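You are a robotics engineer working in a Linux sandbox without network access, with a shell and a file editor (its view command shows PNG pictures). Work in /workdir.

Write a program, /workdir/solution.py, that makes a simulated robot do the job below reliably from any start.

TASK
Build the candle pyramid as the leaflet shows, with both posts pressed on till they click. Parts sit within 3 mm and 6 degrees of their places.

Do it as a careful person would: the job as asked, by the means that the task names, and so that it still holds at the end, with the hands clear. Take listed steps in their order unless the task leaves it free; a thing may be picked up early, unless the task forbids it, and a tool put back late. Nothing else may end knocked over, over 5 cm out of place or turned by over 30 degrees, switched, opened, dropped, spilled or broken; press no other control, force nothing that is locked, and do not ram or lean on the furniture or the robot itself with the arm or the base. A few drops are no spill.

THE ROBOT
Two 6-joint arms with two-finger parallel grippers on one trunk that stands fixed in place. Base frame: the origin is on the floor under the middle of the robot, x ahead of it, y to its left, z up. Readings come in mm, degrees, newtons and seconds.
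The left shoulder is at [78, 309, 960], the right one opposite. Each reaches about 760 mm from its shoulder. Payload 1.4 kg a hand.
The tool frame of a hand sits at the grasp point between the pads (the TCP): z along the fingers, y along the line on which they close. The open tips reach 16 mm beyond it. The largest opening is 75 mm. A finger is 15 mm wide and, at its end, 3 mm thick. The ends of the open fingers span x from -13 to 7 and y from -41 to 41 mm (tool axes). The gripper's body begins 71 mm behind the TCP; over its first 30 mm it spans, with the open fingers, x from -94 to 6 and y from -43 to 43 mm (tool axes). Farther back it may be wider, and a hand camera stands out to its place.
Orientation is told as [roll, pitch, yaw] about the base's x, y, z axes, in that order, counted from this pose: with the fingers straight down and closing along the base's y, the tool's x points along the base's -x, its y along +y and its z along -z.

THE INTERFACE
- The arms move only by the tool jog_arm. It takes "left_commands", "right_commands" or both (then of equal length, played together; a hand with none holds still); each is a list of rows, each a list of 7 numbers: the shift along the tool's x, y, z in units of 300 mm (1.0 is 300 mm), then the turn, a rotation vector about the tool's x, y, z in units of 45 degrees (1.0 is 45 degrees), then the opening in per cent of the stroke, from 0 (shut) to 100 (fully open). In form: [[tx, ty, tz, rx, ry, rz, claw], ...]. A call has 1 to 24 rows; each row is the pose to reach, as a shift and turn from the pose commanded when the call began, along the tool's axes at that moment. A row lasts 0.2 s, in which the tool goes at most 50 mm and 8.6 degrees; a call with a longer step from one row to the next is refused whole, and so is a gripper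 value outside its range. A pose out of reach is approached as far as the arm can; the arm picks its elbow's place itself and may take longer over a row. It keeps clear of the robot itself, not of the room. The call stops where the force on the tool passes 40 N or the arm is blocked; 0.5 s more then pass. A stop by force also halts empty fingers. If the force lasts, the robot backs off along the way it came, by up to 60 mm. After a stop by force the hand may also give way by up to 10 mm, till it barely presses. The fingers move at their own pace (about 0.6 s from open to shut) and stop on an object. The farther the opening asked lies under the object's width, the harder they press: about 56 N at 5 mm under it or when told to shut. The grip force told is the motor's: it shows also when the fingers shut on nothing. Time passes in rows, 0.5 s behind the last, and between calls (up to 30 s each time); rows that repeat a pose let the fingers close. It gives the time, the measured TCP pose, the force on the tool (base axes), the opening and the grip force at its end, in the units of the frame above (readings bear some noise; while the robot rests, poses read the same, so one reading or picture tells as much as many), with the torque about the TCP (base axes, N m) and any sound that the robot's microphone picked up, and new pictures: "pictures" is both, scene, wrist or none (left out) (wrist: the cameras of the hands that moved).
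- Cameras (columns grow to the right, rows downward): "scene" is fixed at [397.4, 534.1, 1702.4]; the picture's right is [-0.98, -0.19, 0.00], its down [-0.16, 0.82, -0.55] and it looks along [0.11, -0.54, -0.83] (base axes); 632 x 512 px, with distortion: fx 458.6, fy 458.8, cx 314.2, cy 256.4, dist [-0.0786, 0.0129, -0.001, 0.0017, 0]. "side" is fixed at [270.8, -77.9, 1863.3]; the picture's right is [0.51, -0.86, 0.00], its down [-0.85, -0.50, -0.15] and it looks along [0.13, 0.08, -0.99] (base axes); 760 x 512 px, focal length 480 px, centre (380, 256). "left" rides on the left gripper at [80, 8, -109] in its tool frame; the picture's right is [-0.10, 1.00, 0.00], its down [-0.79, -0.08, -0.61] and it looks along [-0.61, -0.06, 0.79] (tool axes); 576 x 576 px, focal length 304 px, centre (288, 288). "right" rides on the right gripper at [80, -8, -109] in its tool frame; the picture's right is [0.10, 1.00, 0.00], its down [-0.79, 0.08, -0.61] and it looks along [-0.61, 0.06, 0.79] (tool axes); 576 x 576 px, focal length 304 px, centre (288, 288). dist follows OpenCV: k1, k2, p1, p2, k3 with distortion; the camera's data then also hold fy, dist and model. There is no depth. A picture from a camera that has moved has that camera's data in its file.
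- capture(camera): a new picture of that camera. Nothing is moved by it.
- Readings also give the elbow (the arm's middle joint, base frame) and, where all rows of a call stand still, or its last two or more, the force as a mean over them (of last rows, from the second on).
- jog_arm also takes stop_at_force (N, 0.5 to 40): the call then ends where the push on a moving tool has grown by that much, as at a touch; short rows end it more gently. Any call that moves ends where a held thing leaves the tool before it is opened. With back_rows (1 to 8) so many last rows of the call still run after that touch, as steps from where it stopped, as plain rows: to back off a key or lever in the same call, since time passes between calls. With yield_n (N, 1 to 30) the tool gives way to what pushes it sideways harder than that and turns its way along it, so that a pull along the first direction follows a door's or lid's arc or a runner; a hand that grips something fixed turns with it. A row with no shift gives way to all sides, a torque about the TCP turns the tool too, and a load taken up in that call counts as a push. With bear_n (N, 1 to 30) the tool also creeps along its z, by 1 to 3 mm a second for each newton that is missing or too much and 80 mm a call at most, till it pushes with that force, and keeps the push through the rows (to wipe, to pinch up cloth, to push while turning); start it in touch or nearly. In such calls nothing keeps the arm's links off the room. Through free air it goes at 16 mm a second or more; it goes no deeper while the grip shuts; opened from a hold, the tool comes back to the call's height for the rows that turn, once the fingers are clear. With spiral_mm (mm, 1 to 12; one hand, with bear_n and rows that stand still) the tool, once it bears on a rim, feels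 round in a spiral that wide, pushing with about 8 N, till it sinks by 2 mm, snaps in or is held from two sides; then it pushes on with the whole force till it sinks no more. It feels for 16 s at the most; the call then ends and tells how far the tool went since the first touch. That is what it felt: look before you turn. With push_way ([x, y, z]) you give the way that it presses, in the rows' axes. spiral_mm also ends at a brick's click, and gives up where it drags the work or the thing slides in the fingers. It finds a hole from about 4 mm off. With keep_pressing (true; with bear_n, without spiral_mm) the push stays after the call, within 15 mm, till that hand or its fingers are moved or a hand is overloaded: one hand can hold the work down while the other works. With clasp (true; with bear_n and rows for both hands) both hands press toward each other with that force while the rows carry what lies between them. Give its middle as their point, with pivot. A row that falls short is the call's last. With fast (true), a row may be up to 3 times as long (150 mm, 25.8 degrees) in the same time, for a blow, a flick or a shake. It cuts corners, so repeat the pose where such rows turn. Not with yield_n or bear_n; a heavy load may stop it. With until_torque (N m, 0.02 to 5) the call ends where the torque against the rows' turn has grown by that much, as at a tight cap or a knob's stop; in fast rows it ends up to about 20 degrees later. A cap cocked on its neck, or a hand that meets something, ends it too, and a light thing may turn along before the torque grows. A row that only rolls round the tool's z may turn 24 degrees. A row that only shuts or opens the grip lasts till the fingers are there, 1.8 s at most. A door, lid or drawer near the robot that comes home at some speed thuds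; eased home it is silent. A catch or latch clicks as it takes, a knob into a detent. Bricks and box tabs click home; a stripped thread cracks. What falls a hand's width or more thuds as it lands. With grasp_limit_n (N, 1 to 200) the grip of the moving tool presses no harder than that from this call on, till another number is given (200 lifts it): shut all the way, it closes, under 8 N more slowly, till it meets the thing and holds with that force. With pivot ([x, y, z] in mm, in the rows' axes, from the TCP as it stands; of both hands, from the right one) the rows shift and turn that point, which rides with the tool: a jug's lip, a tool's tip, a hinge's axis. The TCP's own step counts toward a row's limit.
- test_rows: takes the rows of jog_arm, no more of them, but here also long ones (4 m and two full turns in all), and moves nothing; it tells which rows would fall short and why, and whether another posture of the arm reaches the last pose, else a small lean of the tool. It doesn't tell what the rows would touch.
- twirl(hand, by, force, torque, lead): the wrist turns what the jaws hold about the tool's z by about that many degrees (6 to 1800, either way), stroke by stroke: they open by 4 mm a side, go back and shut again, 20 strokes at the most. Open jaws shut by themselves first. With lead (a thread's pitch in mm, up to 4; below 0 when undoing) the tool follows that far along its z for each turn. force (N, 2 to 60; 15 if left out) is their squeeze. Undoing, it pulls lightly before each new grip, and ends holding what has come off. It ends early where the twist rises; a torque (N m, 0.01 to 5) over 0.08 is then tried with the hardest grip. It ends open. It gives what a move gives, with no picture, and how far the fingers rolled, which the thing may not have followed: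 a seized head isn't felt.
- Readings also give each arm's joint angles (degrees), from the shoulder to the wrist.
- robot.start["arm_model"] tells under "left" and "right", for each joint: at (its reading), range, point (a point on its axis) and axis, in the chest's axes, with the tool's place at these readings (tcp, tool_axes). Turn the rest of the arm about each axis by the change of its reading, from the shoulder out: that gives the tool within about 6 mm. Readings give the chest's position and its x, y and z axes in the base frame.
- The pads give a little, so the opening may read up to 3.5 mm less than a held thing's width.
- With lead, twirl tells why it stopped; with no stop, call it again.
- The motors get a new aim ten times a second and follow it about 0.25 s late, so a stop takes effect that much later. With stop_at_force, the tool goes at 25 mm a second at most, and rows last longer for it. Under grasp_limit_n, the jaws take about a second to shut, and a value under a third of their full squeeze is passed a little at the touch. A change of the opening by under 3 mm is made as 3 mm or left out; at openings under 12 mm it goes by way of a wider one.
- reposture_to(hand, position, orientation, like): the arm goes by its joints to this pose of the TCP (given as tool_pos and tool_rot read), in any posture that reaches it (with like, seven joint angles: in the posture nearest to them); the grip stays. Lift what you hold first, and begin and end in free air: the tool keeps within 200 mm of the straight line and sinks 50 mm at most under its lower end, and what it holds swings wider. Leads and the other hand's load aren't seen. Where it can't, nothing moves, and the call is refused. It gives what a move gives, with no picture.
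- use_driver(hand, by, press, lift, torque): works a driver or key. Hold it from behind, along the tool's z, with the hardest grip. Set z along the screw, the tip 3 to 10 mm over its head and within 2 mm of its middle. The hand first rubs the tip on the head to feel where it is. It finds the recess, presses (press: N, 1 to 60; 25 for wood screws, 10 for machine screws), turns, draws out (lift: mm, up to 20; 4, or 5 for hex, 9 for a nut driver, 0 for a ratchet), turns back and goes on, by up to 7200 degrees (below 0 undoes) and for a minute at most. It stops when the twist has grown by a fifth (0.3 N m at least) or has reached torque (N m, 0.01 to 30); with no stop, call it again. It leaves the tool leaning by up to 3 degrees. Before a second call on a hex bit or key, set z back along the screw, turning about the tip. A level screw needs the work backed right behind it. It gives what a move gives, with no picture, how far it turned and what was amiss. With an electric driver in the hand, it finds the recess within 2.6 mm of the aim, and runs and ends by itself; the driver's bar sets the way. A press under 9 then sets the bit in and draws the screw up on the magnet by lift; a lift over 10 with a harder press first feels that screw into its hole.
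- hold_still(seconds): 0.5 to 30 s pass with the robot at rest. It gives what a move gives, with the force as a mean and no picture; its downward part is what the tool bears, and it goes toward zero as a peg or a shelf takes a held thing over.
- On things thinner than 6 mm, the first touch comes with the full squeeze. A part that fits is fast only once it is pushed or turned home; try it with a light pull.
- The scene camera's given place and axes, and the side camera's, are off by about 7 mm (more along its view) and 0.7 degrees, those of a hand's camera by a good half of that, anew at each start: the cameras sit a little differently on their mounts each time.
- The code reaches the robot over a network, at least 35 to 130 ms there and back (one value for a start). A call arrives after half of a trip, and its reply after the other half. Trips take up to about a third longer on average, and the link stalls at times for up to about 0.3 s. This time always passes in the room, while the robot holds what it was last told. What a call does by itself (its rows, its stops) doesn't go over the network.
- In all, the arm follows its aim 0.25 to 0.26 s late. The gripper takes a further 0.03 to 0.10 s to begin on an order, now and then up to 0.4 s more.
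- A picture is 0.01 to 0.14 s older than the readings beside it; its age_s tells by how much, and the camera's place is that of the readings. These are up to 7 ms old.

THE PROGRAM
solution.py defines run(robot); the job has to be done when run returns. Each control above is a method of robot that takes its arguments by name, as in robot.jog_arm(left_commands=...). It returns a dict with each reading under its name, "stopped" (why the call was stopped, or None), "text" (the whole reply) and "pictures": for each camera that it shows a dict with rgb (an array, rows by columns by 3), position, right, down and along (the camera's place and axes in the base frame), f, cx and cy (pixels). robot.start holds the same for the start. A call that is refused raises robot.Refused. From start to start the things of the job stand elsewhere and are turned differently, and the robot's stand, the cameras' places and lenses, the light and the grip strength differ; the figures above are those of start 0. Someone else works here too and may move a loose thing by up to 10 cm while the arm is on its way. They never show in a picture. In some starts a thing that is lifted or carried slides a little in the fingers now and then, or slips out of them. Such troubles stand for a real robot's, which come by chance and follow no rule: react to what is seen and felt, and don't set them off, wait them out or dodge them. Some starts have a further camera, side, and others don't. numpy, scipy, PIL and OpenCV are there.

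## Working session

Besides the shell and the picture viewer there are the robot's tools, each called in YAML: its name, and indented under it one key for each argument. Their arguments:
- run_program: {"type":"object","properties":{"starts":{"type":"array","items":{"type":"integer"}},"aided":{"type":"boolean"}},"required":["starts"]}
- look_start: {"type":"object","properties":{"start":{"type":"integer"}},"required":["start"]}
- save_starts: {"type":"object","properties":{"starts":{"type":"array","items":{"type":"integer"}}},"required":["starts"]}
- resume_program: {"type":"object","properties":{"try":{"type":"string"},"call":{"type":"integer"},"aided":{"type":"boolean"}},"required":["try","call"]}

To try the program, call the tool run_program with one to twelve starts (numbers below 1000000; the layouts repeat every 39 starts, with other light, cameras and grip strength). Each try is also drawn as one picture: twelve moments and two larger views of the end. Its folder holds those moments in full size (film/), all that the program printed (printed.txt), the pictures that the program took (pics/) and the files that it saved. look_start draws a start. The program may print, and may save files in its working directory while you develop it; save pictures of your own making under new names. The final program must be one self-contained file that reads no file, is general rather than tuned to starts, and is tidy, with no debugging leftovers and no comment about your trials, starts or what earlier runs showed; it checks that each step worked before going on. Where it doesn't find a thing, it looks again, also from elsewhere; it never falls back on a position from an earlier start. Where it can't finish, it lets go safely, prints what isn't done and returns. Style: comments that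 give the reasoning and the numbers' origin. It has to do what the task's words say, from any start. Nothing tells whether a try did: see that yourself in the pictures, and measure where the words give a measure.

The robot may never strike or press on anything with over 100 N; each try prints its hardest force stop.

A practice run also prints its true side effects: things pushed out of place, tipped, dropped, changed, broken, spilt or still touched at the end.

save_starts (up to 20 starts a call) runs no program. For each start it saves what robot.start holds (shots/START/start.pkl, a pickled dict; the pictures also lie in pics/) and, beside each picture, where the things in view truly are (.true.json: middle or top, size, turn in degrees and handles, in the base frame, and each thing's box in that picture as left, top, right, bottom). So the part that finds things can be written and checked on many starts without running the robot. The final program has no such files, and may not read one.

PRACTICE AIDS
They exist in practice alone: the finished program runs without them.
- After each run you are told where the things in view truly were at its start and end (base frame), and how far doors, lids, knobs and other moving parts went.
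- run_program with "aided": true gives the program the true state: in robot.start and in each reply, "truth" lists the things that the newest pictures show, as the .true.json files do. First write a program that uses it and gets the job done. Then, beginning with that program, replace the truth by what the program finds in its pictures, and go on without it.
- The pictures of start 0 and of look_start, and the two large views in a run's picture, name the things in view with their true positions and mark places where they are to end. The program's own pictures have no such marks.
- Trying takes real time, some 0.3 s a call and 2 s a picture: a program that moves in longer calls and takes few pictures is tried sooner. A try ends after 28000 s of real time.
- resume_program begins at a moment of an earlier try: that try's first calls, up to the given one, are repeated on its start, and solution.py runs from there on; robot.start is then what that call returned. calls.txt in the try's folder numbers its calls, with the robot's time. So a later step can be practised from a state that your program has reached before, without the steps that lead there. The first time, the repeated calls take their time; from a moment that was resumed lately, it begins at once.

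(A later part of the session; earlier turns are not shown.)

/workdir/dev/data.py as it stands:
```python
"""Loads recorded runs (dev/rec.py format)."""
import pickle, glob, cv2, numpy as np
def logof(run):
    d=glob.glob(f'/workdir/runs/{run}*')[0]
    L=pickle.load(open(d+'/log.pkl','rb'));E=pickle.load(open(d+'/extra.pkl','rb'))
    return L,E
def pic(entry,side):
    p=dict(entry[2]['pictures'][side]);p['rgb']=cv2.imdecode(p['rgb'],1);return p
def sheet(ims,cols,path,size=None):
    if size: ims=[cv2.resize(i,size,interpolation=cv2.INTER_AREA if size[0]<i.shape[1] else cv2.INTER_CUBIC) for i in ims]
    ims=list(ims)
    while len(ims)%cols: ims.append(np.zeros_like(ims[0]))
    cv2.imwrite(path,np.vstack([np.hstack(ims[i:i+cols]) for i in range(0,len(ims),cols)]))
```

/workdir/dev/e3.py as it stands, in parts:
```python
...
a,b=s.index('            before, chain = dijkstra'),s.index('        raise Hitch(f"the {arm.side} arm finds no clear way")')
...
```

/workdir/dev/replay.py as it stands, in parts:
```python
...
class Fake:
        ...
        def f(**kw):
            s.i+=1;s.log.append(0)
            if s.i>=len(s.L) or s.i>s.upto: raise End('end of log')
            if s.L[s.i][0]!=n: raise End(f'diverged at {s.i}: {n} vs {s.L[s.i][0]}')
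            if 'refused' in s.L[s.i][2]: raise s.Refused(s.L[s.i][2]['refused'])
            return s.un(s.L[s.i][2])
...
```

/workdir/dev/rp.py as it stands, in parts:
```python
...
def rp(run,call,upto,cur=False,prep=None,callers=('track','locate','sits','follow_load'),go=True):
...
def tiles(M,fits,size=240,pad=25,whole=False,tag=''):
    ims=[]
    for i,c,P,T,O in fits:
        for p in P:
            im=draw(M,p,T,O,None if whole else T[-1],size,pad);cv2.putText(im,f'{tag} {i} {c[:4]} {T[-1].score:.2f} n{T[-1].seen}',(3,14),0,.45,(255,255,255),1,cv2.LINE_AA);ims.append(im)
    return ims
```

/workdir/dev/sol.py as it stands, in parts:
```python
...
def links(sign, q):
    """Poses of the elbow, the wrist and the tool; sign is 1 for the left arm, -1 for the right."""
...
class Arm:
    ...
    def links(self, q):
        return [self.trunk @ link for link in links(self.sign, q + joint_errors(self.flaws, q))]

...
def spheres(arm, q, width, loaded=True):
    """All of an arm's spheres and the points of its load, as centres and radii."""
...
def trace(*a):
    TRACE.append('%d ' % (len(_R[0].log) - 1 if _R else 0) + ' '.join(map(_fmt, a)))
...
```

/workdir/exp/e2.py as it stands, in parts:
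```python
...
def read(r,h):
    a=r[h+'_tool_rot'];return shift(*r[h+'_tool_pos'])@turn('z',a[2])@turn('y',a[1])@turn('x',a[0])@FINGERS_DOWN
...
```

```bash
cd /workdir; cat src/40_vision.py; grep -n "def arm_spheres" -B32 -A25 src/30_shapes.py
```

```text
# --------------------------------------------------------------------------------------------
# Pictures, and fitting outlines to them
# --------------------------------------------------------------------------------------------

def sample(image, pixels):
    """Values between the pixels of an image that is stored in thousandths."""
    return cv2.remap(image, pixels.astype(np.float32), None, cv2.INTER_LINEAR,
                     borderMode=cv2.BORDER_REPLICATE) * np.float32(1e-3)


class Picture:
    """A hand camera's picture. Its pose starts as the arm's calibration has it."""

    def __init__(self, arm, raw, arms):
        self.arm, self.focal = arm, raw["f"]
        self.centre = np.array([raw["cx"], raw["cy"]]) - 0.5
        self.postures = {each: (each.q.copy(), each.width) for each in arms}
        # The square root evens out the contrast of edges in light and in shadow.
        tone = cv2.GaussianBlur(np.sqrt(raw["rgb"].astype(np.float32) + 4), (0, 0), 0.6)
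        across, down = (cv2.Sobel(tone, -1, *order) / 8 for order in ((1, 0), (0, 1)))
        # Edge strength with its doubled direction, so that both polarities count alike.
        grain = cv2.GaussianBlur(np.dstack([(across ** 2 - down ** 2).sum(2),
                                            (2 * across * down).sum(2)]), (0, 0), 0.8)
        grain /= norm(grain, axis=2, keepdims=True) + 0.06
        self.tone, self.grain = np.int16(1000 * tone), np.int16(1000 * grain)
        self.refresh()

    def reckoned(self):
        """The camera's pose by the arm's readings and its calibration."""
        return self.arm.links(self.postures[self.arm][0])[2] @ self.arm.mount

    def refresh(self):
        """Takes over the latest calibration, and masks what the arms cover, with some to spare."""
        self.pose = self.reckoned()
        self.masked = np.zeros(self.tone.shape[:2], np.uint8)
        for arm, posture in self.postures.items():
            for centres, radii in arm_spheres(arm, *posture)[:4 if arm is self.arm else None]:
                corners = (centres[:, None] + (1.25 * radii + 1.2)[:, None, None]
                           * (circle(1, 8) @ self.pose[:3, :3].T)).reshape(-1, 3)
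                pixels, depths = self.project(corners)
                if (depths > 15).sum() > 2:
                    hull = cv2.convexHull(pixels[depths > 15].round().astype(np.int32))
                    cv2.fillConvexPoly(self.masked, hull, 1)

    def project(self, points):
        """The points' pixels and depths."""
        local = (points - self.pose[:3, 3]) @ self.pose[:3, :3]
        pixels = local[..., :2] / np.maximum(local[..., 2:], 1) * self.focal + self.centre
        return pixels, local[..., 2]

    def shows(self, points, things=()):
        """Which points are in the picture and not behind the robot or one of some things."""
        pixels, depths = self.project(points)
        shown = (depths > 30) & ((pixels > 4) & (pixels < len(self.tone) - 5)).all(1)
        shown[shown] = self.masked[tuple(pixels[shown].round().astype(int).T[::-1])] == 0
        shown &= ~behind_slab(points, self.pose[:3, 3], 6)
        for thing in things:
            shown[shown] = ~thing.hides(points[shown], self.pose[:3, 3])
        return shown

    def edges(self, thing, others):
        """A thing's visible edge points: places, pixels, normals in the picture, and the rates at
        which a shift in space moves them along these normals."""
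        eye = self.pose[:3, 3]
        points, tangents = thing.kind.outline(carry(inv(thing.pose), eye))
        points, tangents = carry(thing.pose, points), tangents @ thing.pose[:3, :3].T
        way = (thing.middle() - eye) / norm(thing.middle() - eye)
        shown = self.shows(points, [thing] + [
            other for other in others if other is not thing
            and norm(np.cross(other.middle() - eye, way)) < other.extent() + thing.extent()])
        points, tangents = points[shown], tangents[shown]
        pixels, depths = self.project(points)
        planes = np.cross(points - eye, tangents)
        planes /= norm(planes @ self.pose[:3, :2], axis=1, keepdims=True) + 1e-9
        return points, pixels, planes @ self.pose[:3, :2], planes * self.focal / depths[:, None]

    def search(self, pixels, normals, spread):
        """For each point the offset of the likeliest edge along its normal, and its weight. The
        search goes in half pixels, out to 2.5 times the expected error, which is spread."""
        offsets = np.arange(-int(5 * spread + 4), int(5 * spread + 5)) / 2
        line = pixels[:, None] + normals[:, None] * offsets[:, None]
        sideways = normals[:, None, ::-1] * [1, -1]
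        tones = sum(sample(self.tone, line + side * sideways) for side in (-1, 0, 1)) / 3
        slopes = norm(tones[:, 3:] - tones[:, :-3], axis=2) / 1.5
        before, slope, after = slopes[:, :-2], slopes[:, 1:-1], slopes[:, 2:]
        peak = (slope >= before) & (slope > after)
        places = offsets[2:-3] + 0.25 + 0.25 * peak * (before - after) / np.minimum(
            before - 2 * slope + after, -1e-6)
        merits = peak * slope * np.exp(-0.5 * (places / spread) ** 2)
        best = np.arange(len(pixels)), merits.argmax(1)
        strength = (peak * slope)[best] ** 2
        return places[best], strength / (strength + 0.25)


def fit(pictures, things, movers, others, spreads=(3, 2, 1.5, 1, 1)):
    """Moves things and cameras till the things' outlines lie on the pictures' edges.

    Each mover is (members, frame, sigmas): its members move as one, and sigmas say how far it may
    be off along and about the frame's axes. There is one round for each of the spreads (pixels).
    Each thing is told how many points of its outline were seen, and as its score the share of them
    that meet an edge: 0.5 to 0.8 in a true fit, as some edges lack contrast, and 0.2 by chance."""
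    prior = np.concatenate([sigmas for _, _, sigmas in movers]).astype(float) ** -2
    frames, total = [frame for _, frame, _ in movers], np.zeros(len(prior))
    for spread in spreads:
        rows, offsets, weights, owners = [], [], [], []
        for picture in pictures:
            for number, thing in enumerate(things):
                points, pixels, normals, rates = picture.edges(thing, others)
                if len(points):
                    offset, weight = picture.search(pixels, normals, spread)
                    rows.append(np.hstack([
                        ((thing in members) - (picture in members)) * np.c_[
                            rates @ frame[:3, :3],
                            np.radians(np.cross(points - frame[:3, 3], rates)) @ frame[:3, :3]]
                        for (members, _, _), frame in zip(movers, frames)]))
                    offsets.append(offset)
                    weights.append(weight)
                    owners.append(np.full(len(points), number))
        if not rows:
            for thing in things:
                thing.score, thing.seen = 0.0, 0
            return
        rows, offsets, weights, owners = map(np.concatenate, (rows, offsets, weights, owners))
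        step = np.zeros(len(prior))
        for _ in range(5):  # least squares, in which edges that disagree lose their weight
            trust = weights / (1 + ((offsets - rows @ step) / (0.4 * spread)) ** 2) / spread ** 2
            step = np.linalg.solve(rows.T @ (rows * trust[:, None]) + np.diag(prior),
                                   rows.T @ (trust * offsets) - prior * total)
        total += step
        for index, (members, _, _) in enumerate(movers):
            moved = frames[index] @ nudged(np.eye(4), step[6 * index:6 * index + 6], np.zeros(3))
            for member in members:
                member.pose = moved @ inv(frames[index]) @ member.pose
            frames[index] = moved
    hits = weights * (abs(offsets - rows @ step) < 0.8)
    for number, thing in enumerate(things):
        thing.seen = (owners == number).sum()
        thing.score = hits[owners == number].sum() / (thing.seen + 10)


def snap(pictures, thing, others, steps=8, levels=(0,), plane=np.eye(4)):
    """Shifts a thing over the ground, or another plane, to where its outline best meets edges of
    the same direction. This reaches farther than fit(). Returns the mean agreement."""
    views = [(picture, *picture.edges(thing, others)[1:]) for picture in pictures]
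    distance = min(norm(picture.pose[:3, 3] - thing.middle()) for picture in pictures)
    shifts = np.arange(-steps, steps + 1) * distance / 180  # 1.7 pixels, the width of an edge
    grid = np.stack(np.meshgrid(shifts, shifts, levels), -1).reshape(-1, 3) @ plane[:3, :3].T
    sums, count = np.zeros(len(grid)), 10
    for picture, pixels, normals, _ in views:
        if len(pixels):
            moves = picture.project(thing.middle() + grid)[0] - picture.project(thing.middle())[0]
            doubled = np.c_[normals[:, 0] ** 2 - normals[:, 1] ** 2, 2 * normals.prod(1)]
            alike = (sample(picture.grain, pixels + moves[:, None]) * doubled).sum(2)
            sums, count = sums + np.maximum(alike, 0).sum(1), count + len(pixels)
    best = np.argmax(sums - 1e-3 * norm(grid, axis=1))
    thing.pose = shift(*grid[best]) @ thing.pose
    return sums[best] / count
194-            a, b = dx * dx + dy * dy - dr * dr, px * dx + py * dy - r * dr
195-            c = px * px + py * py - r * r
196-            inside = [(a * s + 2 * b) * s + c < 0
197-                      for s in (enter, leave, np.clip(-b / (a + 1e-12), enter, leave))]
198-            close[close] = (np.any(inside, 0) & (leave > enter)).any(1)
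199-        return close
200-
201-    def distance(self, points):
202-        """From points to the thing, its cones taken as cylinders; negative inside."""
203-        x, y, z0, z1 = self.kind.cones.T[:4]
204-        px, py, pz = carry(inv(self.pose), points).T[..., None]
205-        out, beyond = np.hypot(px - x, py - y) - self.kind.radii, np.maximum(z0 - pz, pz - z1)
206-        return (np.hypot(np.maximum(out, 0), np.maximum(beyond, 0))
207-                + np.minimum(np.maximum(out, beyond), 0)).min(1)
208-
209-
210-def hand_spheres(width):
211-    """Groups of spheres (x, y, z, radius) that fill the hand, in the tool frame: two fingers, the
212-    body, the wrist and the camera on its stalk. The fingers were measured in side views."""
213-    finger = []
214-    for z in (14.5, 9, 2, -7, -18, -31, -46, -62):
215-        back, radius = [np.interp(z, (-62, -50, -10, 16), sizes)
216-                        for sizes in ((-90, -66, -30, -7), (13, 12.2, 3.7, 1.5))]
217-        finger += [(x, width / 2 + radius, z, radius)
218-                   for x in np.linspace(back + radius, 7 - radius, 4)]
219-    body = [(x, y, -85, 20) for x in (-77, -44, -11) for y in (-27, 0, 27)]
220-    wrist = [(-77, 0, -105, 16)] + [(-44, 0, z, 32) for z in (-115, -145, -175)]
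221-    camera = [(x, 0, -122, 7) for x in (0, 15, 30, 45, 60)] + [(87, 0, -118, 24)]
222-    mirrored = np.multiply(finger, (1, -1, 1, 1))
223-    return [np.array(group) for group in (finger, mirrored, body, wrist, camera)]
224-
225-
226:def arm_spheres(arm, q, width):
227-    """The hand's groups, the forearm and the wrist with its motor in the base frame, for one set
228-    of angles or a stack."""
229-    elbow, wrist, tool = arm.links(q)
230-    forearm = np.array([(x, 0, min(x, 60), 42) for x in (0, 50, 100, 150, 200, 245)])
231-    motors = np.array([(35, 0, 0, 40), (74, 0, 0, 40), (68, 0, 40, 36), (68, 0, 72, 39)])
232-    return [(carry(frame, group[:, :3]), group[:, 3]) for frame, group in
233-            zip([tool] * 5 + [elbow, wrist], hand_spheres(width) + [forearm, motors])]
```

```bash
cd /workdir; sed -n 1,175p src/30_shapes.py
```

```text
# --------------------------------------------------------------------------------------------
# The things' shapes. Sizes are in mm, measured by fitting these outlines to calibrated pictures.
# --------------------------------------------------------------------------------------------

TABLE, TRAY = 740.0, 749.0  # the heights of the table and of the trays on it
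# The slab that the arms stand on overhangs the table. Its size is as test_rows tells it.
SLAB_FRONT, SLAB_LEVELS = 160.0, np.array([795.0, 857.0])


def slab_distance(points):
    """From points to the slab, which is taken to span the table's whole width."""
    x, _, z = np.moveaxis(points, -1, 0)
    return np.hypot(np.maximum(x - SLAB_FRONT, 0), z - np.clip(z, *SLAB_LEVELS))


def behind_slab(points, eyes, margin):
    """Which sight lines pass through the slab, or within a margin before it."""
    ways = eyes - points
    parts = np.clip((SLAB_LEVELS - points[..., 2:]) / (ways[..., 2:] + 1e-9), 0, 1)
    return (points[..., :1] + parts * ways[..., :1] < SLAB_FRONT + margin).any(-1) & (
        points[..., 2] < SLAB_LEVELS[1])


def lathe(*profile, at=(0, 0), rims=(), drawn=True):
    """A turned piece: (radius, height) from the bottom up. Rims are further circles that show,
    such as a bore's mouth. A piece that is not drawn only hides things and is kept clear of."""
    return np.array(profile, float), np.array([*at, 0.0]), rims, drawn


class Kind:
    """A shape, with its z axis up and its origin under it, prepared for drawing its outline.

    marks are heights on the axis around which, out to about patch, the thing shows a colour.
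    rests are the leans at which it lies on flat ground, and props typical ones at which it lies
    with one side up on something else. block is the size of a box that is a part of the shape.
    period is the turn about z after which the shape repeats, 0 if it is round. passing is the
    score of fit() from which a match is believed."""

    def __init__(self, name, pieces, colour=None, marks=(), patch=6, rests=(0,), props=(),
                 block=None, period=0, passing=0.5):
        self.name, self.colour, self.marks, self.patch = name, colour, marks, patch
        self.rests, self.props, self.period = rests, props, period
        self.passing = 0.36 if colour == "brass" else passing  # gleam hides many of its edges
        cones, flanks, creases = [], [], []
        for profile, at, rims, drawn in pieces:
            for (r0, z0), (r1, z1) in zip(profile, profile[1:]):
                if z1 > z0:
                    slope = (r1 - r0) / (z1 - z0)
                    cones.append((*at[:2], z0, z1, r0, slope))
                    count = drawn * int((z1 - z0) ** 0.75 * 0.8 + 0.3)
                    flanks += [(*at[:2], z0 + rise, r0 + slope * rise, slope)
                               for rise in (np.arange(count) + 0.5) * (z1 - z0) / max(count, 1)]
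            sides = np.diff(np.r_[[[0, profile[0, 1]]], profile, [[0, profile[-1, 1]]]], axis=0)
            normals = sides[:, ::-1] * [1, -1] / norm(sides, axis=1)[:, None]
            if drawn:
                creases += [self.crease(at, *corner, *normals[i:i + 2])
                            for i, corner in enumerate(profile)]
            creases += [self.crease(at, *rim, (0, 1), (0, -1)) for rim in rims]
        if block:
            creases += self.block_edges(np.array(block, float))
        self.cones, self.flanks = np.array(cones), np.reshape(flanks, (-1, 5))
        self.creases = np.concatenate(creases) if creases else np.zeros((0, 4, 3))
        self.height = self.cones[:, 3].max()
        self.radii = self.cones[:, 4] + np.maximum(
            self.cones[:, 5] * (self.cones[:, 3] - self.cones[:, 2]), 0)
        self.radius = (norm(self.cones[:, :2], axis=1) + self.radii).max()
        # Points all over the surface, to keep a carried thing clear of others.
        self.skin = np.concatenate([
            circle(radius, 6 + int(radius / 2.5), z) + (x, y, 0)
            for x, y, z0, z1, r0, slope in cones
            for z in np.linspace(z0, z1, 2 + int((z1 - z0) / 20))
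            for radius in np.arange(r0 + slope * (z - z0), 0, -25)])

    def rise(self, tilt):
        """The origin's height over the ground at a lean."""
        return max(-carry(turn("y", tilt), self.skin)[:, 2].min(), 0)

    @staticmethod
    def crease(at, radius, height, below, above):
        """Points of a circle, each with its tangent and the normals of the two faces there."""
        out, up = circle(1, int(10 * np.sqrt(radius))), np.array([0, 0, 1.0])
        return np.stack([at + radius * out + height * up, np.cross(up, out),
                         below[0] * out + below[1] * up, above[0] * out + above[1] * up], 1)

    @staticmethod
    def block_edges(size):
        """The like of crease() for the twelve edges of a box."""
        edges, axes = [], np.eye(3)
        for i, j, k in ((0, 1, 2), (1, 2, 0), (2, 0, 1)):
            for a, b in ((1, 1), (1, -1), (-1, 1), (-1, -1)):
                middle = (a * axes[j] + b * axes[k] + axes[2]) * size / 2
                directions = -a * b * axes[i], a * axes[j], b * axes[k]
                edges.append([(middle + axes[i] * size * part, *directions)
                              for part in np.linspace(-0.45, 0.45, int(size[i] ** 0.65))])
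        return edges

    def outline(self, eye):
        """Points and tangents of the edges that face an eye: creases and the cones' contours."""
        points, tangents, first, second = np.swapaxes(self.creases, 0, 1)
        faces = ((eye - points) * first).sum(1) > 0, ((eye - points) * second).sum(1) > 0
        # A crease shows as the rim of a bulge, or as a sharp bend between two visible faces.
        convex = (np.cross(first, second) * tangents).sum(1) <= 1e-9
        sharp = (first * second).sum(1) < 0.85
        keep = (faces[0] ^ faces[1]) & convex | faces[0] & faces[1] & sharp
        toward = eye - self.flanks[:, :3]
        radius, slope = self.flanks[:, 3:4], self.flanks[:, 4:5]
        cosine = (radius + slope * toward[:, 2:]) / norm(toward[:, :2], axis=1, keepdims=True)
        grazed = abs(cosine[:, 0]) < 1
        points, tangents = [points[keep]], [tangents[keep]]
        for side in (-1, 1):
            angle = np.radians(bearing(toward)) + side * np.arccos(np.clip(cosine[:, 0], -1, 1))
            out = np.c_[np.cos(angle), np.sin(angle), 0 * angle]
            points.append((self.flanks[:, :3] + radius * out)[grazed])
            tangents.append((slope * out + [0, 0, 1])[grazed])
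        return np.concatenate(points), np.concatenate(tangents)


# The seats for cups and posts on the base, and for the singers on the turntable.
RINGS = [(70, 55), (70, -55), (-70, 55), (-70, -55)]
POST_PEGS = [(0, 70), (0, -70)]
SINGER_PEGS = circle(33, 3)[:, :2]

BASE = Kind("base", [
    lathe((108, 6), (108, 18.7), (105, 22)),
    lathe((15.7, 22), (15.7, 27.5), (2.9, 27.5), (2.9, 40.4), (1.3, 42)),
    *[lathe((15.55, 22), (15.55, 30), at=at, rims=[(12.3, 30)]) for at in RINGS],
    *[lathe((4, 22), (4, 34.5), (2.5, 36), at=at) for at in POST_PEGS]],
    "brass", marks=[27], patch=13, period=180)
CUP = Kind("cup", [lathe((10.3, 0), (10.3, 9), (17, 11), (17, 13), (9.6, 13), (9.6, 27.3),
                         rims=[(8, 27.3)])],
           "brass", marks=[13], patch=14, rests=(0, 54, 115), props=[28])
SINGER = Kind("singer", [lathe((9.5, 0), (8.8, 28.5), (5, 33.5), (6.8, 37.5), (6.4, 43.5),
                               (8.4, 43.5), (8.4, 44.6), (5.9, 44.6), (5.9, 51.8),
                               rims=[(8.8, 28.5)])],
              "red", marks=[6, 18], patch=9, rests=(0, 90), props=[60],
              passing=0.44)  # its black hat may be lost in shadow
CANDLE = Kind("candle", [lathe((7, 0), (7, 62.5), (2, 72.7)), lathe((1, 72), (1, 78), drawn=False)],
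              "brass", marks=[24, 40, 56], rests=(0, 90))
TURNTABLE = Kind("turntable", [
    lathe((50, 1.5), (50, 6.6)), lathe((8.8, 6.6), (8.8, 39.6), rims=[(6.8, 39.6)]),
    *[lathe((2.7, 6.6), (2.7, 14.7), (1.7, 15.7), at=at) for at in SINGER_PEGS]],
    "green", marks=[6], patch=40, props=(12, 28), period=120)
POST = Kind("post", [lathe((9.9, 0), (9.9, 32), (7.5, 35.5), (9.9, 40.5), (7.5, 46.5), (9.9, 50.2),
                           (9.9, 150.3), (3.85, 150.3), (3.85, 167), (1.9, 170))],
            "wood", marks=[60, 90, 120, 145], rests=(0, 90), props=[12])
BAR = Kind("bar", [
    lathe((7.3, 13.5), (7.3, 18), rims=[(5.8, 18)]),
    *[lathe((11.5, 0), (11.5, 13.5), at=(0, y), drawn=False, rims=[(4.15, 13.5)] * (abs(y) == 70))
      for y in (-76, -70, -52, -35, -17, 0, 17, 35, 52, 70, 76)]],
    "brass", marks=[17], block=(24, 172, 13.5), period=180)
SPINDLE = Kind("spindle", [lathe((2.35, 0), (2.35, 150), (6.8, 150), (6.8, 165.8), (2.2, 165.8),
                                 (2.2, 178.5), (1.1, 180.5))],
               "brass", marks=[158], rests=(0, 88))
FAN = Kind("fan", [lathe((13.7, 11.5), (13.7, 17.3), (8.6, 20.2), (8.6, 35.3), (4.9, 39.6)),
                   lathe((83, 0), (83, 11), drawn=False)],  # the disc that its vanes sweep
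           "red", marks=[18, 30], patch=10, props=[10])
# The slender things come standing in or on wooden holders, which stay on the trays.
HOLDERS = {CANDLE: Kind("holder", [lathe((12, 0), (12, 14), drawn=False)]),
           POST: Kind("holder", [lathe((4, 0), (4, 13), drawn=False)]),
           SPINDLE: Kind("holder", [lathe((10.5, 0), (10.5, 40), drawn=False)])}


class Thing:
    """A thing of some kind, at a pose in the base frame."""

    def __init__(self, kind, pose):
        self.kind, self.pose = kind, pose
        self.score, self.seen = 0.0, 0  # from the last fit
        self.host = self.seat = None  # once built in: the thing that it sits on, and where

    def middle(self):
        return carry(self.pose, (0, 0, self.kind.height / 2))
```

```bash
cd /workdir/dev; grep -n "HITCH" -B42 -A3 ../runs/043_start405/trace.txt | head -120
```

```text
1-42 sight 8 [0.4 0.6 0.5 0.3 0.4 0.7 0.7 0.7] [393.9 71.6 740.0]
2-70 sight 24 [0.8 0.4 0.8 1.0 0.6 0.6 1.3 1.2 0.9 1.4 0.4 0.6 0.6 0.9 1.4 0.7 1.2 0.6 0.4 0.7 1.2 0.9 0.9 1.0] [396.0 71.2 740.0]
3-70 sight 24 [0.8 0.4 0.7 1.0 0.6 0.6 1.3 1.3 0.9 1.4 0.4 0.6 0.6 0.9 1.3 0.6 1.2 0.6 0.4 0.7 1.1 0.9 0.9 1.1] [396.1 71.3 740.0]
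4-70 found turntable [330.6 -148.7 769.5] 0.09 0.74
5-70 found fan [517.1 325.6 770.3] 0.52 0.68
6-70 found post [530.4 -195.4 833.6] 0.53 0.72
7-70 found post [528.2 -116.1 834.6] 0.12 0.67
8-70 found spindle [532.3 -282.5 838.7] 1.08 0.80
9-70 found candle [395.8 355.4 788.2] 0.92 0.61
10-70 found candle [394.5 234.5 789.1] 0.63 0.62
11-70 found candle [394.7 294.7 789.2] 0.24 0.56
12-70 found candle [395.5 416.1 789.1] 0.23 0.54
13-70 found bar [434.8 -203.4 758.7] 0.54 0.73
14-70 found singer [344.1 -318.1 775.1] 0.17 0.76
15-70 found singer [307.9 -278.2 775.5] 0.27 0.60
16-76 found singer [420.5 -371.3 749.1] 90.23 0.59
17-76 found cup [339.4 226.8 762.2] 1.38 0.59
18-76 found cup [323.8 294.8 761.9] 1.13 0.55
19-76 found cup [305.5 355.2 761.7] 1.30 0.56
20-82 found cup [507.8 478.9 754.0] 114.01 0.53
21-82 == cup call 82
22-82 plan cup [507.8 478.9 754.0] 114.01 9.90
23-82   left tilt 96.00 stop
24-86   locate [-1.1 -1.4 1.2] 0.40 755.22
25-89   locate [-0.4 0.6 -0.1] 0.42 755.09
26-90   at [-4.1 -1.7 -2.7 -0.6 0.4 0.1]
27-91   at [-0.5 -0.5 -1.9 -0.5 -0.6 0.2]
28-93   width 18.50 19.20
29-98   load 0.49 [1.5 -0.3 0.9 0.0 4.0 -0.5] 4
30-105   locate [0.9 -1.8 0.7] 0.46 756.24
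31-105 == cup call 105
32-105 plan cup [563.6 170.1 756.2] 56.79 1.99
33-105   left tilt 48.00 
34-109   locate [-0.6 3.1 -0.4] 0.47 755.89
35-112   locate [-0.2 1.2 -0.4] 0.51 755.51
36-113   at [-2.3 1.2 -2.1 0.6 0.8 0.1]
37-114   at [-0.6 2.1 -1.5 0.4 0.5 0.4]
38-116   width 18.20 19.20
39-123   load 0.53 [9.9 -0.1 -3.6 0.1 -23.5 -0.2] 4
40-123   track 0.69 0.54 [-0.1 0.0 0.0 -0.1 0.1 -0.0]
41-123   look [-1.9 -6.9 24.2 -11.5 -21.3 -0.9]
42:123 HITCH the cup has swung in the fingers
43-168   turn 0.00 0.34
44-168   track 0.65
45-175   track 0.72
--
300-533   track 0.58 0.72 [0.1 -0.1 -0.0 0.0 -0.0 0.0]
301-533   look [-4.5 -5.9 34.7 -1.3 0.2 -0.6]
302-536   load 0.62 [0.1 0.0 0.1 0.0 0.2 0.0] 1
303-536   track 0.59 0.63 [0.0 -0.0 0.1 -0.0 -0.1 0.0]
304-536   look [-0.3 -5.6 27.5 -0.7 -0.3 -0.4]
305-537   mouth [2.6 -1.8 1.7 0.7 -0.6 -0.1]
306-538   sunk [0.3 -0.5 -5.9 1.2 0.2 -0.1]
307-539   again [0.6 -0.7 -13.9 1.5 0.5 -0.1]
308-540   relaxed [0.6 -0.8 -14.0 1.4 0.4 -0.1]
309-545   track 0.57
310-545   sits candle [0.6 -0.4 0.5] 0.46 0.72 97
311-545 == candle call 545
312-545 plan candle [394.5 234.5 789.1] 0.63 0.01
313-545   left tilt 8.00 
314-551   locate [-1.7 0.5 -1.0] 0.42 788.15
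315-554   locate [0.7 -1.1 0.3] 0.44 788.40
316-555   at [-2.9 -0.6 1.1 0.6 1.2 1.1]
317-556   at [1.2 0.3 0.0 0.8 0.2 1.1]
318-558   width 13.20 14
319-565   load 0.54 [1.2 0.2 0.1 -0.5 2.8 -0.1] 4
320-565   track 0.66 0.56 [0.0 0.1 -0.0 0.0 -0.0 0.0]
321-565   look [-1.6 -5.4 38.2 -0.9 1.4 0.5]
322-569   load 0.61 [-1.0 -0.1 5.8 0.0 -0.6 0.0] 4
323-569   track 0.64 0.62 [0.1 -0.1 0.0 -0.0 -0.1 -0.0]
324-569   look [-0.0 -6.6 23.1 -2.4 -1.3 0.1]
325-572   load 0.59 [0.8 0.0 3.8 0.1 -1.6 0.0] 4
326-572   track 0.65 0.59 [-0.2 0.1 -0.1 0.2 0.2 -0.0]
327-572   look [0.3 -3.5 14.8 -2.0 -2.1 0.0]
328-573   mouth [-0.1 0.7 1.2 -1.0 -2.0 -0.1]
329-574   sunk [-3.1 1.9 -2.4 -0.7 -1.2 -0.1]
330-575   again [-2.0 0.7 -3.5 -0.6 -1.0 -0.1]
331-576   again [-1.8 1.2 -3.7 -0.3 -0.7 -0.0]
332-577   again [-2.2 0.9 -4.0 -0.3 -0.6 -0.1]
333-578   again [-2.0 1.0 -4.3 -0.2 -0.3 -0.0]
334-579   relaxed [-3.0 2.2 -2.7 -0.1 -0.1 -0.0]
335-581   load 0.62 [-0.4 -0.2 0.3 0.1 0.8 0.0] 1
336-581   track 0.62 0.57 [-0.5 0.2 -1.1 0.5 0.7 -0.0]
337-581   look [-4.1 2.1 9.2 0.7 1.4 -0.2]
338-586   track 0.63
339-586   sits candle [3.5 4.0 10.4] 3.57 0.26 136
340-595   track 0.59
341-595   sits candle [6.2 4.9 9.7] 6.00 0.21 136
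342:595 HITCH the candle is not in its seat
343-638   turn 0.00 4.73
344-638   track 0.63
345-645   turn 0 1.67
346-645   track 0.65
347-645   sits turntable [-0.4 -0.1 0.3] 0.13 0.68 376
348-645   sits candle [0.4 -0.2 1.0] 0.31 0.68 98
349-645   sits candle [-0.2 -0.2 1.2] 0.24 0.69 103
350-645   sits singer [-0.2 -0.0 0.8] 0.46 0.73 332
351-645   sits singer [-0.3 -0.4 0.9] 0.43 0.75 340
352-645   sits singer [-0.0 -0.1 0.8] 0.28 0.76 340
353-645   sits cup [0.3 -0.0 -0.5] 0.52 0.61 281
354-645   sits cup [-0.1 0.0 0.4] 1.24 0.55 125
355-645   sits cup [0.3 -0.2 -0.2] 0.24 0.60 124
356-645   sits cup [-0.1 0.4 -0.5] 1.03 0.61 248
357-645   stock fan [0.3 -0.2 -0.2] 0.71 521
358-645   stock post [0.2 0.5 -0.3] 0.74 955
359-645   stock post [0.2 1.4 -1.2] 0.74 885
360-645   stock spindle [0.0 0.3 0.0] 0.81 397
361-645   stock candle [-1.7 1.4 -1.9] 0.30 296
362-645   stock candle [-1.4 0.2 0.2] 0.61 206
363-645   stock bar [-0.0 -0.5 0.9] 0.75 763
364-645 == candle call 645
365-645 plan candle [394.7 294.7 789.2] 0.24 0.11
366-645   left tilt 12.00 
367-650   locate [-2.5 -0.1 -1.2] 0.51 787.97
368-653   locate [0.6 0.7 0.2] 0.40 788.20
369-654   at [-5.4 0.7 -1.1 -0.1 1.2 -0.3]
370-655   at [1.3 -0.6 -0.2 -0.3 -0.6 -0.3]
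371-657   width 13.20 14
372:658 HITCH the left arm's goal is blocked
373-688   turn 0.00 4.32
```

```bash
cd /workdir/dev; cat > t405.py <<'E'
import sys,traceback
from rp import *
from data import sheet
M=rp('043_start405',546,596)
F=[f for f in M.FITS if f[0]>=560 and f[3][-1].kind.name=='candle' and f[1] in('track','sits')]
print([(f[0],f[1],round(f[3][-1].score,2),int(f[3][-1].seen)) for f in F])
sheet(tiles(M,F,size=300),4,'/workdir/v/x.png')
E
timeout 550 python t405.py 2>&1 | tail -30; sed -n 372,460p ../runs/043_start405/trace.txt | grep -v "sits\|stock\|turn"
```

```text
[(565, 'track', np.float64(0.56), 77), (569, 'track', np.float64(0.62), 85), (572, 'track', np.float64(0.59), 93), (581, 'track', np.float64(0.57), 75), (586, 'sits', np.float64(0.26), 136), (586, 'sits', np.float64(0.14), 103), (595, 'sits', np.float64(0.21), 136), (595, 'sits', np.float64(0.14), 105)]
658 HITCH the left arm's goal is blocked
688   track 0.68
695   track 0.68
695 == candle call 695
695 plan candle [341.9 129.0 984.8] 44.86 0.13
695   left tilt 12.00 
697 HITCH the left arm's goal is blocked
727   track 0.68
734   track 0.68
743 found candle [375.0 125.4 770.7] 89.79 0.67
743 == candle call 743
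743 plan candle [359.3 106.0 887.9] 44.88 0.27
743   left tilt 12.00 
748   load 0.61 [1.6 -0.1 1.8 -0.4 9.5 -0.0] 1
748   track 0.63 0.59 [-0.5 -0.2 1.2 0.1 0.0 -0.0]
748   look [-9.4 -10.5 40.0 -6.9 6.8 -0.1]
752   load 0.63 [-0.8 -0.1 1.2 0.0 0.2 -0.0] 1
752   track 0.60 0.63 [-0.1 -0.0 -0.1 -0.0 0.2 -0.0]
752   look [-0.6 -4.5 29.0 -2.2 -0.4 0.2]
755   load 0.61 [-0.0 0.1 0.3 -0.1 0.4 -0.0] 1
755   track 0.62 0.62 [0.0 -0.0 0.3 0.1 -0.1 0.0]
755   look [2.5 -3.4 21.0 -1.7 -0.3 0.2]
756   mouth [-1.4 1.9 1.1 -0.4 0.8 0.2]
757   sunk [-4.3 1.9 -2.9 -0.0 1.6 0.1]
758   again [-0.2 0.2 -14.4 -0.1 1.5 0.2]
759   relaxed [-0.3 1.2 -14.4 -0.1 1.7 0.2]
764   track 0.61
764 == candle call 764
764 plan candle [375.0 125.4 770.7] 89.79 inf
764 HITCH no arm can bring a candle to its place
809   track 0.64
816   track 0.66
816 == candle call 816
```

View /workdir/v/x.png

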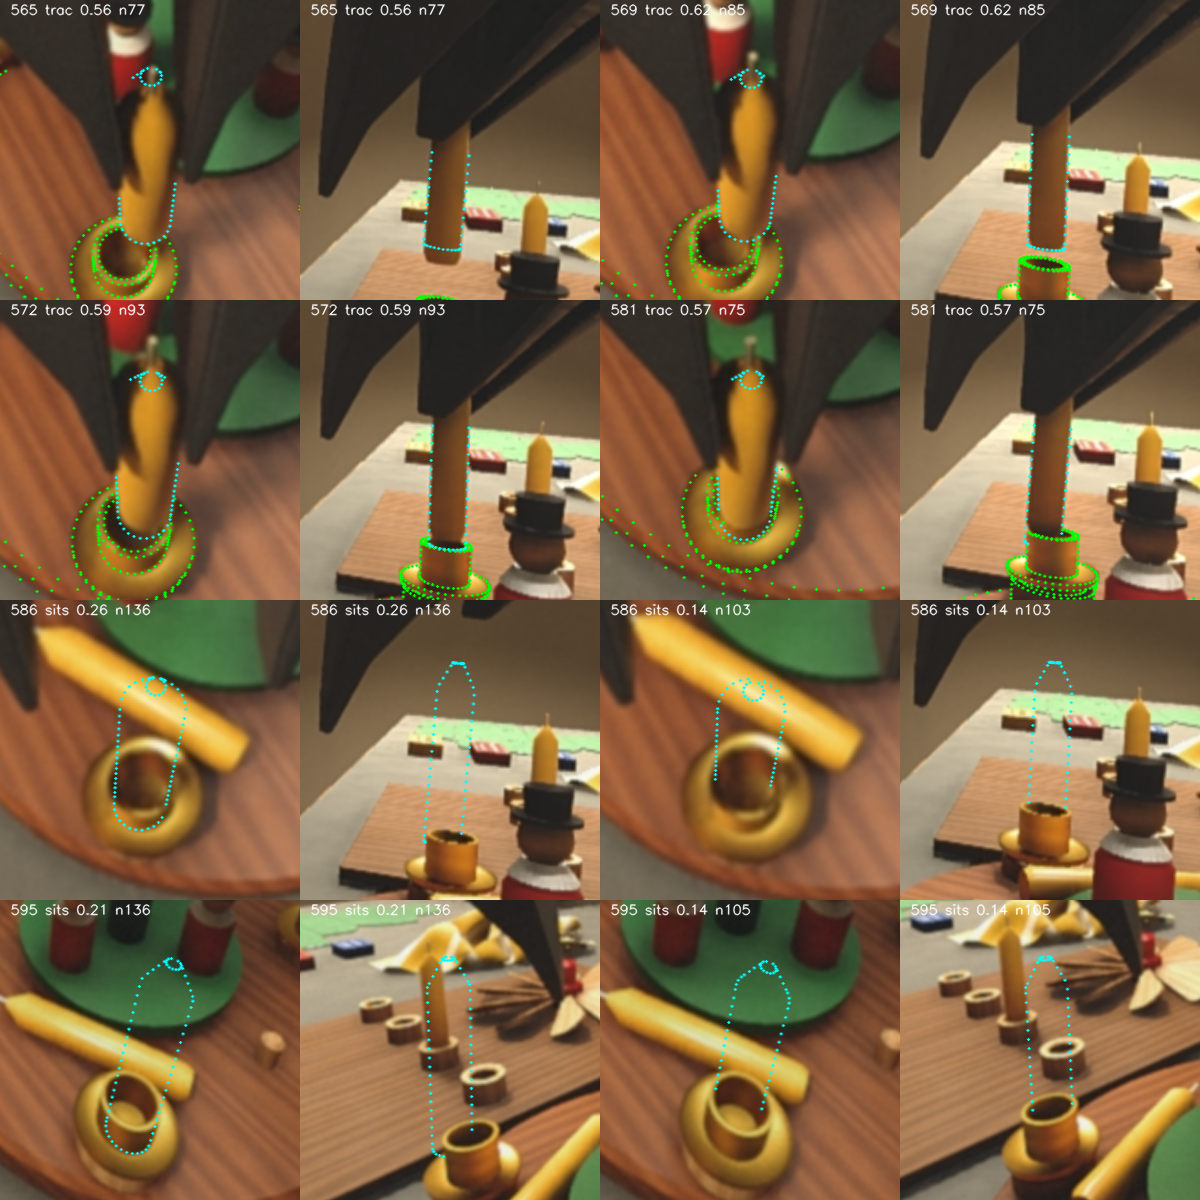

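```bash
cd /workdir/dev; cat > en.py <<'E'
import glob,re,collections,numpy as np
D={'cup':8,'turntable':14,'singer':9,'candle':14,'post':14,'bar':19.7,'spindle':143,'fan':15}
R=collections.defaultdict(list)
for f in sorted(glob.glob('/workdir/runs/0[34]*/trace.txt')):
    if int(f.split('/')[3][:3])<34: continue
    T=[l.split() for l in open(f).read().replace('[',' ').replace(']',' ').splitlines()]
    kind=None
    for i,t in enumerate(T):
        if len(t)<2: continue
        if t[1]=='==': kind=t[2]
        if t[1]=='relaxed':
            v=np.array(t[2:5],float);look=None;j=i+1
            if j+2<len(T) and T[j][1]=='load' and int(T[j][0])-int(t[0])<=2:
                k=j
                while T[k][1] not in('look','HITCH'):k+=1
                if T[k][1]=='look': look=np.array(T[k][2:5],float)-(0,0,D[kind])
                j=k+1
            nxt=[]
            for u in T[j:j+14]:
                if u[1] in('==','HITCH','relaxed','mouth'): nxt.append(u[1] if u[1]!='HITCH' else ' '.join(u[1:]));break
            R[kind].append((f.split('/')[3],t[0],v,look,nxt))
for kind,r in R.items():
    z=np.array([x[2][2] for x in r]);print(kind,len(r),'hist z',np.histogram(z,[-99,-16,-12,-10,-8,-7,-6,-5,-4,-3,-2,-1,99])[0])
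    for x in r:
        v=x[2] if x[3] is None else x[3]
        if v[2]<-3 and (x[3] is not None or v[2]>-0.55*min(D[kind],18) or np.hypot(*v[:2])>3.5): print('   ',*x)
E
python en.py
```

```text
cup 266 hist z [  0   0   0 167  52   1   1   0   2   2   9  32]
    037_start278 108 [ 3.5  2.7 -5.7] None ['==']
    040_start308 211 [ 2.7 -2.6 -7.2] None ['==']
    043_start391 247 [-4.9  3.8 -8.6] [ 0.8  0.4 -4. ] ['HITCH the cup has swung in the fingers']
    043_start415 328 [-1.7  5.6 -8.1] [ 0.5 -1.8 -6.3] ['HITCH the cup has swung in the fingers']
turntable 64 hist z [ 0 62  0  0  0  0  0  0  0  0  0  2]
singer 158 hist z [  0   0   9 143   3   0   0   0   0   1   2   0]
    036_start253 350 [ 3.7  1.4 -8.4] None ['==']
    037_start282 519 [-0.1 -3.8 -8.1] None ['==']
candle 231 hist z [  1 201   1   1   0   0   0   0   0   3   2  22]
    040_start307 503 [  8.  -11.   -9.2] [-0.5  1.3 -5.8] ['HITCH the candle has swung in the fingers']
    043_start405 579 [-3.   2.2 -2.7] [-4.1  2.1 -4.8] ['HITCH the candle is not in its seat']
post 145 hist z [  1 118   4   3   1   1   0   5   3   0   1   8]
    034_start180 705 [-21.5 -11.6  -4.8] [-22.5 -14.6  -6.2] ['mouth']
    034_start180 720 [-20.9 -10.7  -3.8] [-21.7 -13.3  -5.8] ['mouth']
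    034_start180 735 [-23.3 -13.8  -8.4] [-23.5 -15.7  -8.6] ['mouth']
    034_start180 750 [-22.6 -12.1  -7.9] [-21.5 -14.1  -8. ] ['mouth']
    034_start180 765 [-22.8 -12.2 -10.3] [-22.4 -13.8  -9.6] ['HITCH the post does not go in']
    034_start180 825 [-23.4 -10.2  -3.6] [-22.6 -11.4  -3.4] ['mouth']
    034_start180 870 [-23.2 -11.9  -9.4] [-22.2 -13.3  -9.3] ['mouth']
    034_start180 958 [-21.6  -8.8  -6.7] [-21.2  -9.3  -6.7] ['mouth']
    034_start180 988 [-23.9  -9.3  -4.5] [-24.3 -10.8  -4.6] ['mouth']
    034_start180 1003 [-21.  -12.9  -4.9] [-21.1 -13.2  -5.2] ['mouth']
    034_start180 1018 [-24.   -6.3  -4.7] [-24.8  -8.3  -5.4] ['mouth']
    034_start180 1033 [-22.9 -12.7 -11.6] [-22.8 -13.3 -11.7] ['HITCH the post does not go in']
    034_start180 1107 [-21.7  -9.3  -3.9] [-22.7 -12.8  -5.5] ['mouth']
    034_start180 1122 [-22.7 -11.1  -4.6] [-24.1 -14.7  -5.8] ['mouth']
    034_start180 1137 [-23.  -12.5 -13.1] [-21.8 -14.  -13.3] ['mouth']
    034_start180 1152 [-25.5 -12.9 -11.5] [-24.  -16.1 -11.7] ['mouth']
    034_start180 1167 [-22.9 -12.5  -9.8] [-21.6 -16.  -10.2] ['HITCH the post does not go in']
    036_start259 544 [ -3.2   2.9 -15.1] None ['==']
bar 59 hist z [58  0  0  0  0  0  0  0  0  0  0  1]
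    035_start180 810 [  4.2  -0.1 -20. ] None ['==']
spindle 71 hist z [20 34  5  3  0  0  1  3  2  3  0  0]
    034_start162 881 [-8.4 -3.6 -3.9] [-7.8 -5.3 -4.2] ['mouth']
    034_start162 896 [-6.7 -4.3 -4.1] [-7.6 -6.3 -3.5] ['mouth']
    034_start162 911 [-9.4 -1.5 -4.1] [-9.7 -3.7 -3.7] ['mouth']
    034_start169 911 [15.4 14.2 -2.4] [ -9.7  -6.  -13. ] ['mouth']
    034_start169 927 [11.8  9.7 -9.8] [-4.  -5.6 -3.6] ['mouth']
    034_start169 1046 [ -3.1  -2.8 -27.7] None []
    035_start223 771 [ -4.5  -2.5 -28.6] None ['==']
    036_start238 824 [ 6.6  1.2 -4.2] [ 4.1  1.  -4.4] ['HITCH the right arm stopped: stopped in row 24 (right hand): the arm was blocked; the commanded pose is now the measured one']
    036_start238 956 [-4.6 -1.7 -8.7] [-6.  -2.2 -9.1] ['mouth']
    037_start280 842 [-3.4 -3.2 -8.1] [-1.6 -1.2 -9.3] ['==']
    041_start311 290 [ -4.3  -1.8 -19.2] None ['==']
fan 62 hist z [ 5 51  1  0  0  0  0  0  0  0  0  5]
    036_start249 755 [ -2.7   2.3 -15.3] None ['==']
    043_start407 828 [ -4.3   1.  -16.5] None ['==']
```

```bash
cd /workdir/dev; cat > t394c.py <<'E'
from rp import *
M=rp('043_start394',640,652)
l,r=M.B.arms
np.set_printoptions(precision=1,suppress=True)
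print('flaws',l.flaws,r.flaws)
L=M.L
def q(i,s): return np.delete(np.array(L[i][2][s+'_joint angles']),2)
ql,qr=q(653,'left'),q(653,'right')
print(l.q,r.q,r.aim,ql,qr)
def detail(qr,ql):
    a=M.spheres(r,qr,r.width);b=M.spheres(l,ql,l.width)
    d=M.cdist(a[0],b[0])-a[1][:,None]-b[1]
    i,j=np.unravel_index(d.argmin(),d.shape);return round(d.min(),1),i,j,a[0][i],a[1][i],b[0][j],b[1][j]
print('true',detail(r.q,l.q),detail(r.aim,l.q),detail(r.aim+[0,2.5,0,0,0,0],l.aim))
for a in (l,r): a.flaws=a.flaws*0;a.trunk=np.eye(4)
print('read',detail(r.q,l.q),detail(r.aim,l.q),detail(r.aim+[0,2.5,0,0,0,0],l.aim))
print(r.links(r.q)[1],l.links(l.q)[1])
E
python t394c.py; grep -l "meet the other arm" ../runs/*/printed.txt ../runs/*/calls.txt 2>/dev/null | head
```

```text
flaws [-2.   0.1 -0.1  3.2 -2.2 -1.8  1.2  0.6  0.5] [ 1.   0.  -0.3  0.9  0.2  1.4  0.9  0.4  0.3]
[ 65.6   9.7 101.6  15.6 114.6  22.7] [ 25.7  37.9  60.1  73.1  72.2 -66.2] [ 25.7  39.9  59.6  73.4  72.1 -66.3] [ 65.7   9.8 101.5  15.6 114.5  22.7] [ 25.7  39.2  59.9  73.4  72.1 -66.3]
true (np.float64(43.2), np.int64(84), np.int64(92), array([ 273.7, -197.8, 1208.9]), np.float64(42.0), array([ 246.2,  -78.5, 1188.2]), np.float64(39.0)) (np.float64(40.9), np.int64(84), np.int64(92), array([ 281.4, -194.5, 1201.5]), np.float64(42.0), array([ 246.2,  -78.5, 1188.2]), np.float64(39.0)) (np.float64(34.7), np.int64(84), np.int64(92), array([ 291. , -190. , 1191.5]), np.float64(42.0), array([ 244.9,  -84. , 1187.3]), np.float64(39.0))
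read (np.float64(48.1), np.int64(84), np.int64(92), array([ 274.9, -196.5, 1211. ]), np.float64(42.0), array([ 230.6,  -75.4, 1203.6]), np.float64(39.0)) (np.float64(47.6), np.int64(84), np.int64(92), array([ 282.6, -193.1, 1203.6]), np.float64(42.0), array([ 230.6,  -75.4, 1203.6]), np.float64(39.0)) (np.float64(37.8), np.int64(84), np.int64(64), array([ 291.9, -188.6, 1193.5]), np.float64(42.0), array([ 269.5, -117.6, 1127. ]), np.float64(20.0))
[[   0.1   -0.4    0.9  450.2]
 [   0.1    0.9    0.4 -112.1]
 [  -1.     0.     0.2 1193.9]
 [   0.     0.     0.     1. ]] [[   0.3    0.9    0.2  190.2]
 [  -0.7    0.4   -0.5   13.5]
 [  -0.6    0.     0.8 1187. ]
 [   0.     0.     0.     1. ]]
```

```bash
cd /workdir; grep -c "out of reach" runs/0[34]*/printed.txt | grep -v ":0"; ls -la runs/043_start394; df -h . | tail -1
```

```text
runs/031_start16/printed.txt:3
runs/031_start2/printed.txt:2
runs/033_start0/printed.txt:3
runs/034_start162/printed.txt:1
runs/037_start284/printed.txt:1
runs/043_start394/printed.txt:1
total 6208
drwxr-xr-x   4 agent agent    4096 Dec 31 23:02 .
drwxr-xr-x 142 agent agent    4096 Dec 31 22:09 ..
-rw-r--r--   1 agent agent   17496 Jan  1  1970 calls.txt
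drwxr-xr-x   2 agent agent    4096 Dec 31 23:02 film
-rw-r--r--   1 agent agent 1279699 Jan  1  1970 film.png
-rw-r--r--   1 agent agent 4613235 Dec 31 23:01 log.pkl
drwxr-xr-x   2 agent agent   20480 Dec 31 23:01 pics
-rw-r--r--   1 agent agent    1343 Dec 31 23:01 printed.txt
-rw-r--r--   1 agent agent  116945 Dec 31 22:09 solution.py
-rw-r--r--   1 agent agent  251787 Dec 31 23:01 states.pkl
-rw-r--r--   1 agent agent   21718 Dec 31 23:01 trace.txt
/dev/vda        252G   15G   67G  19% /
```

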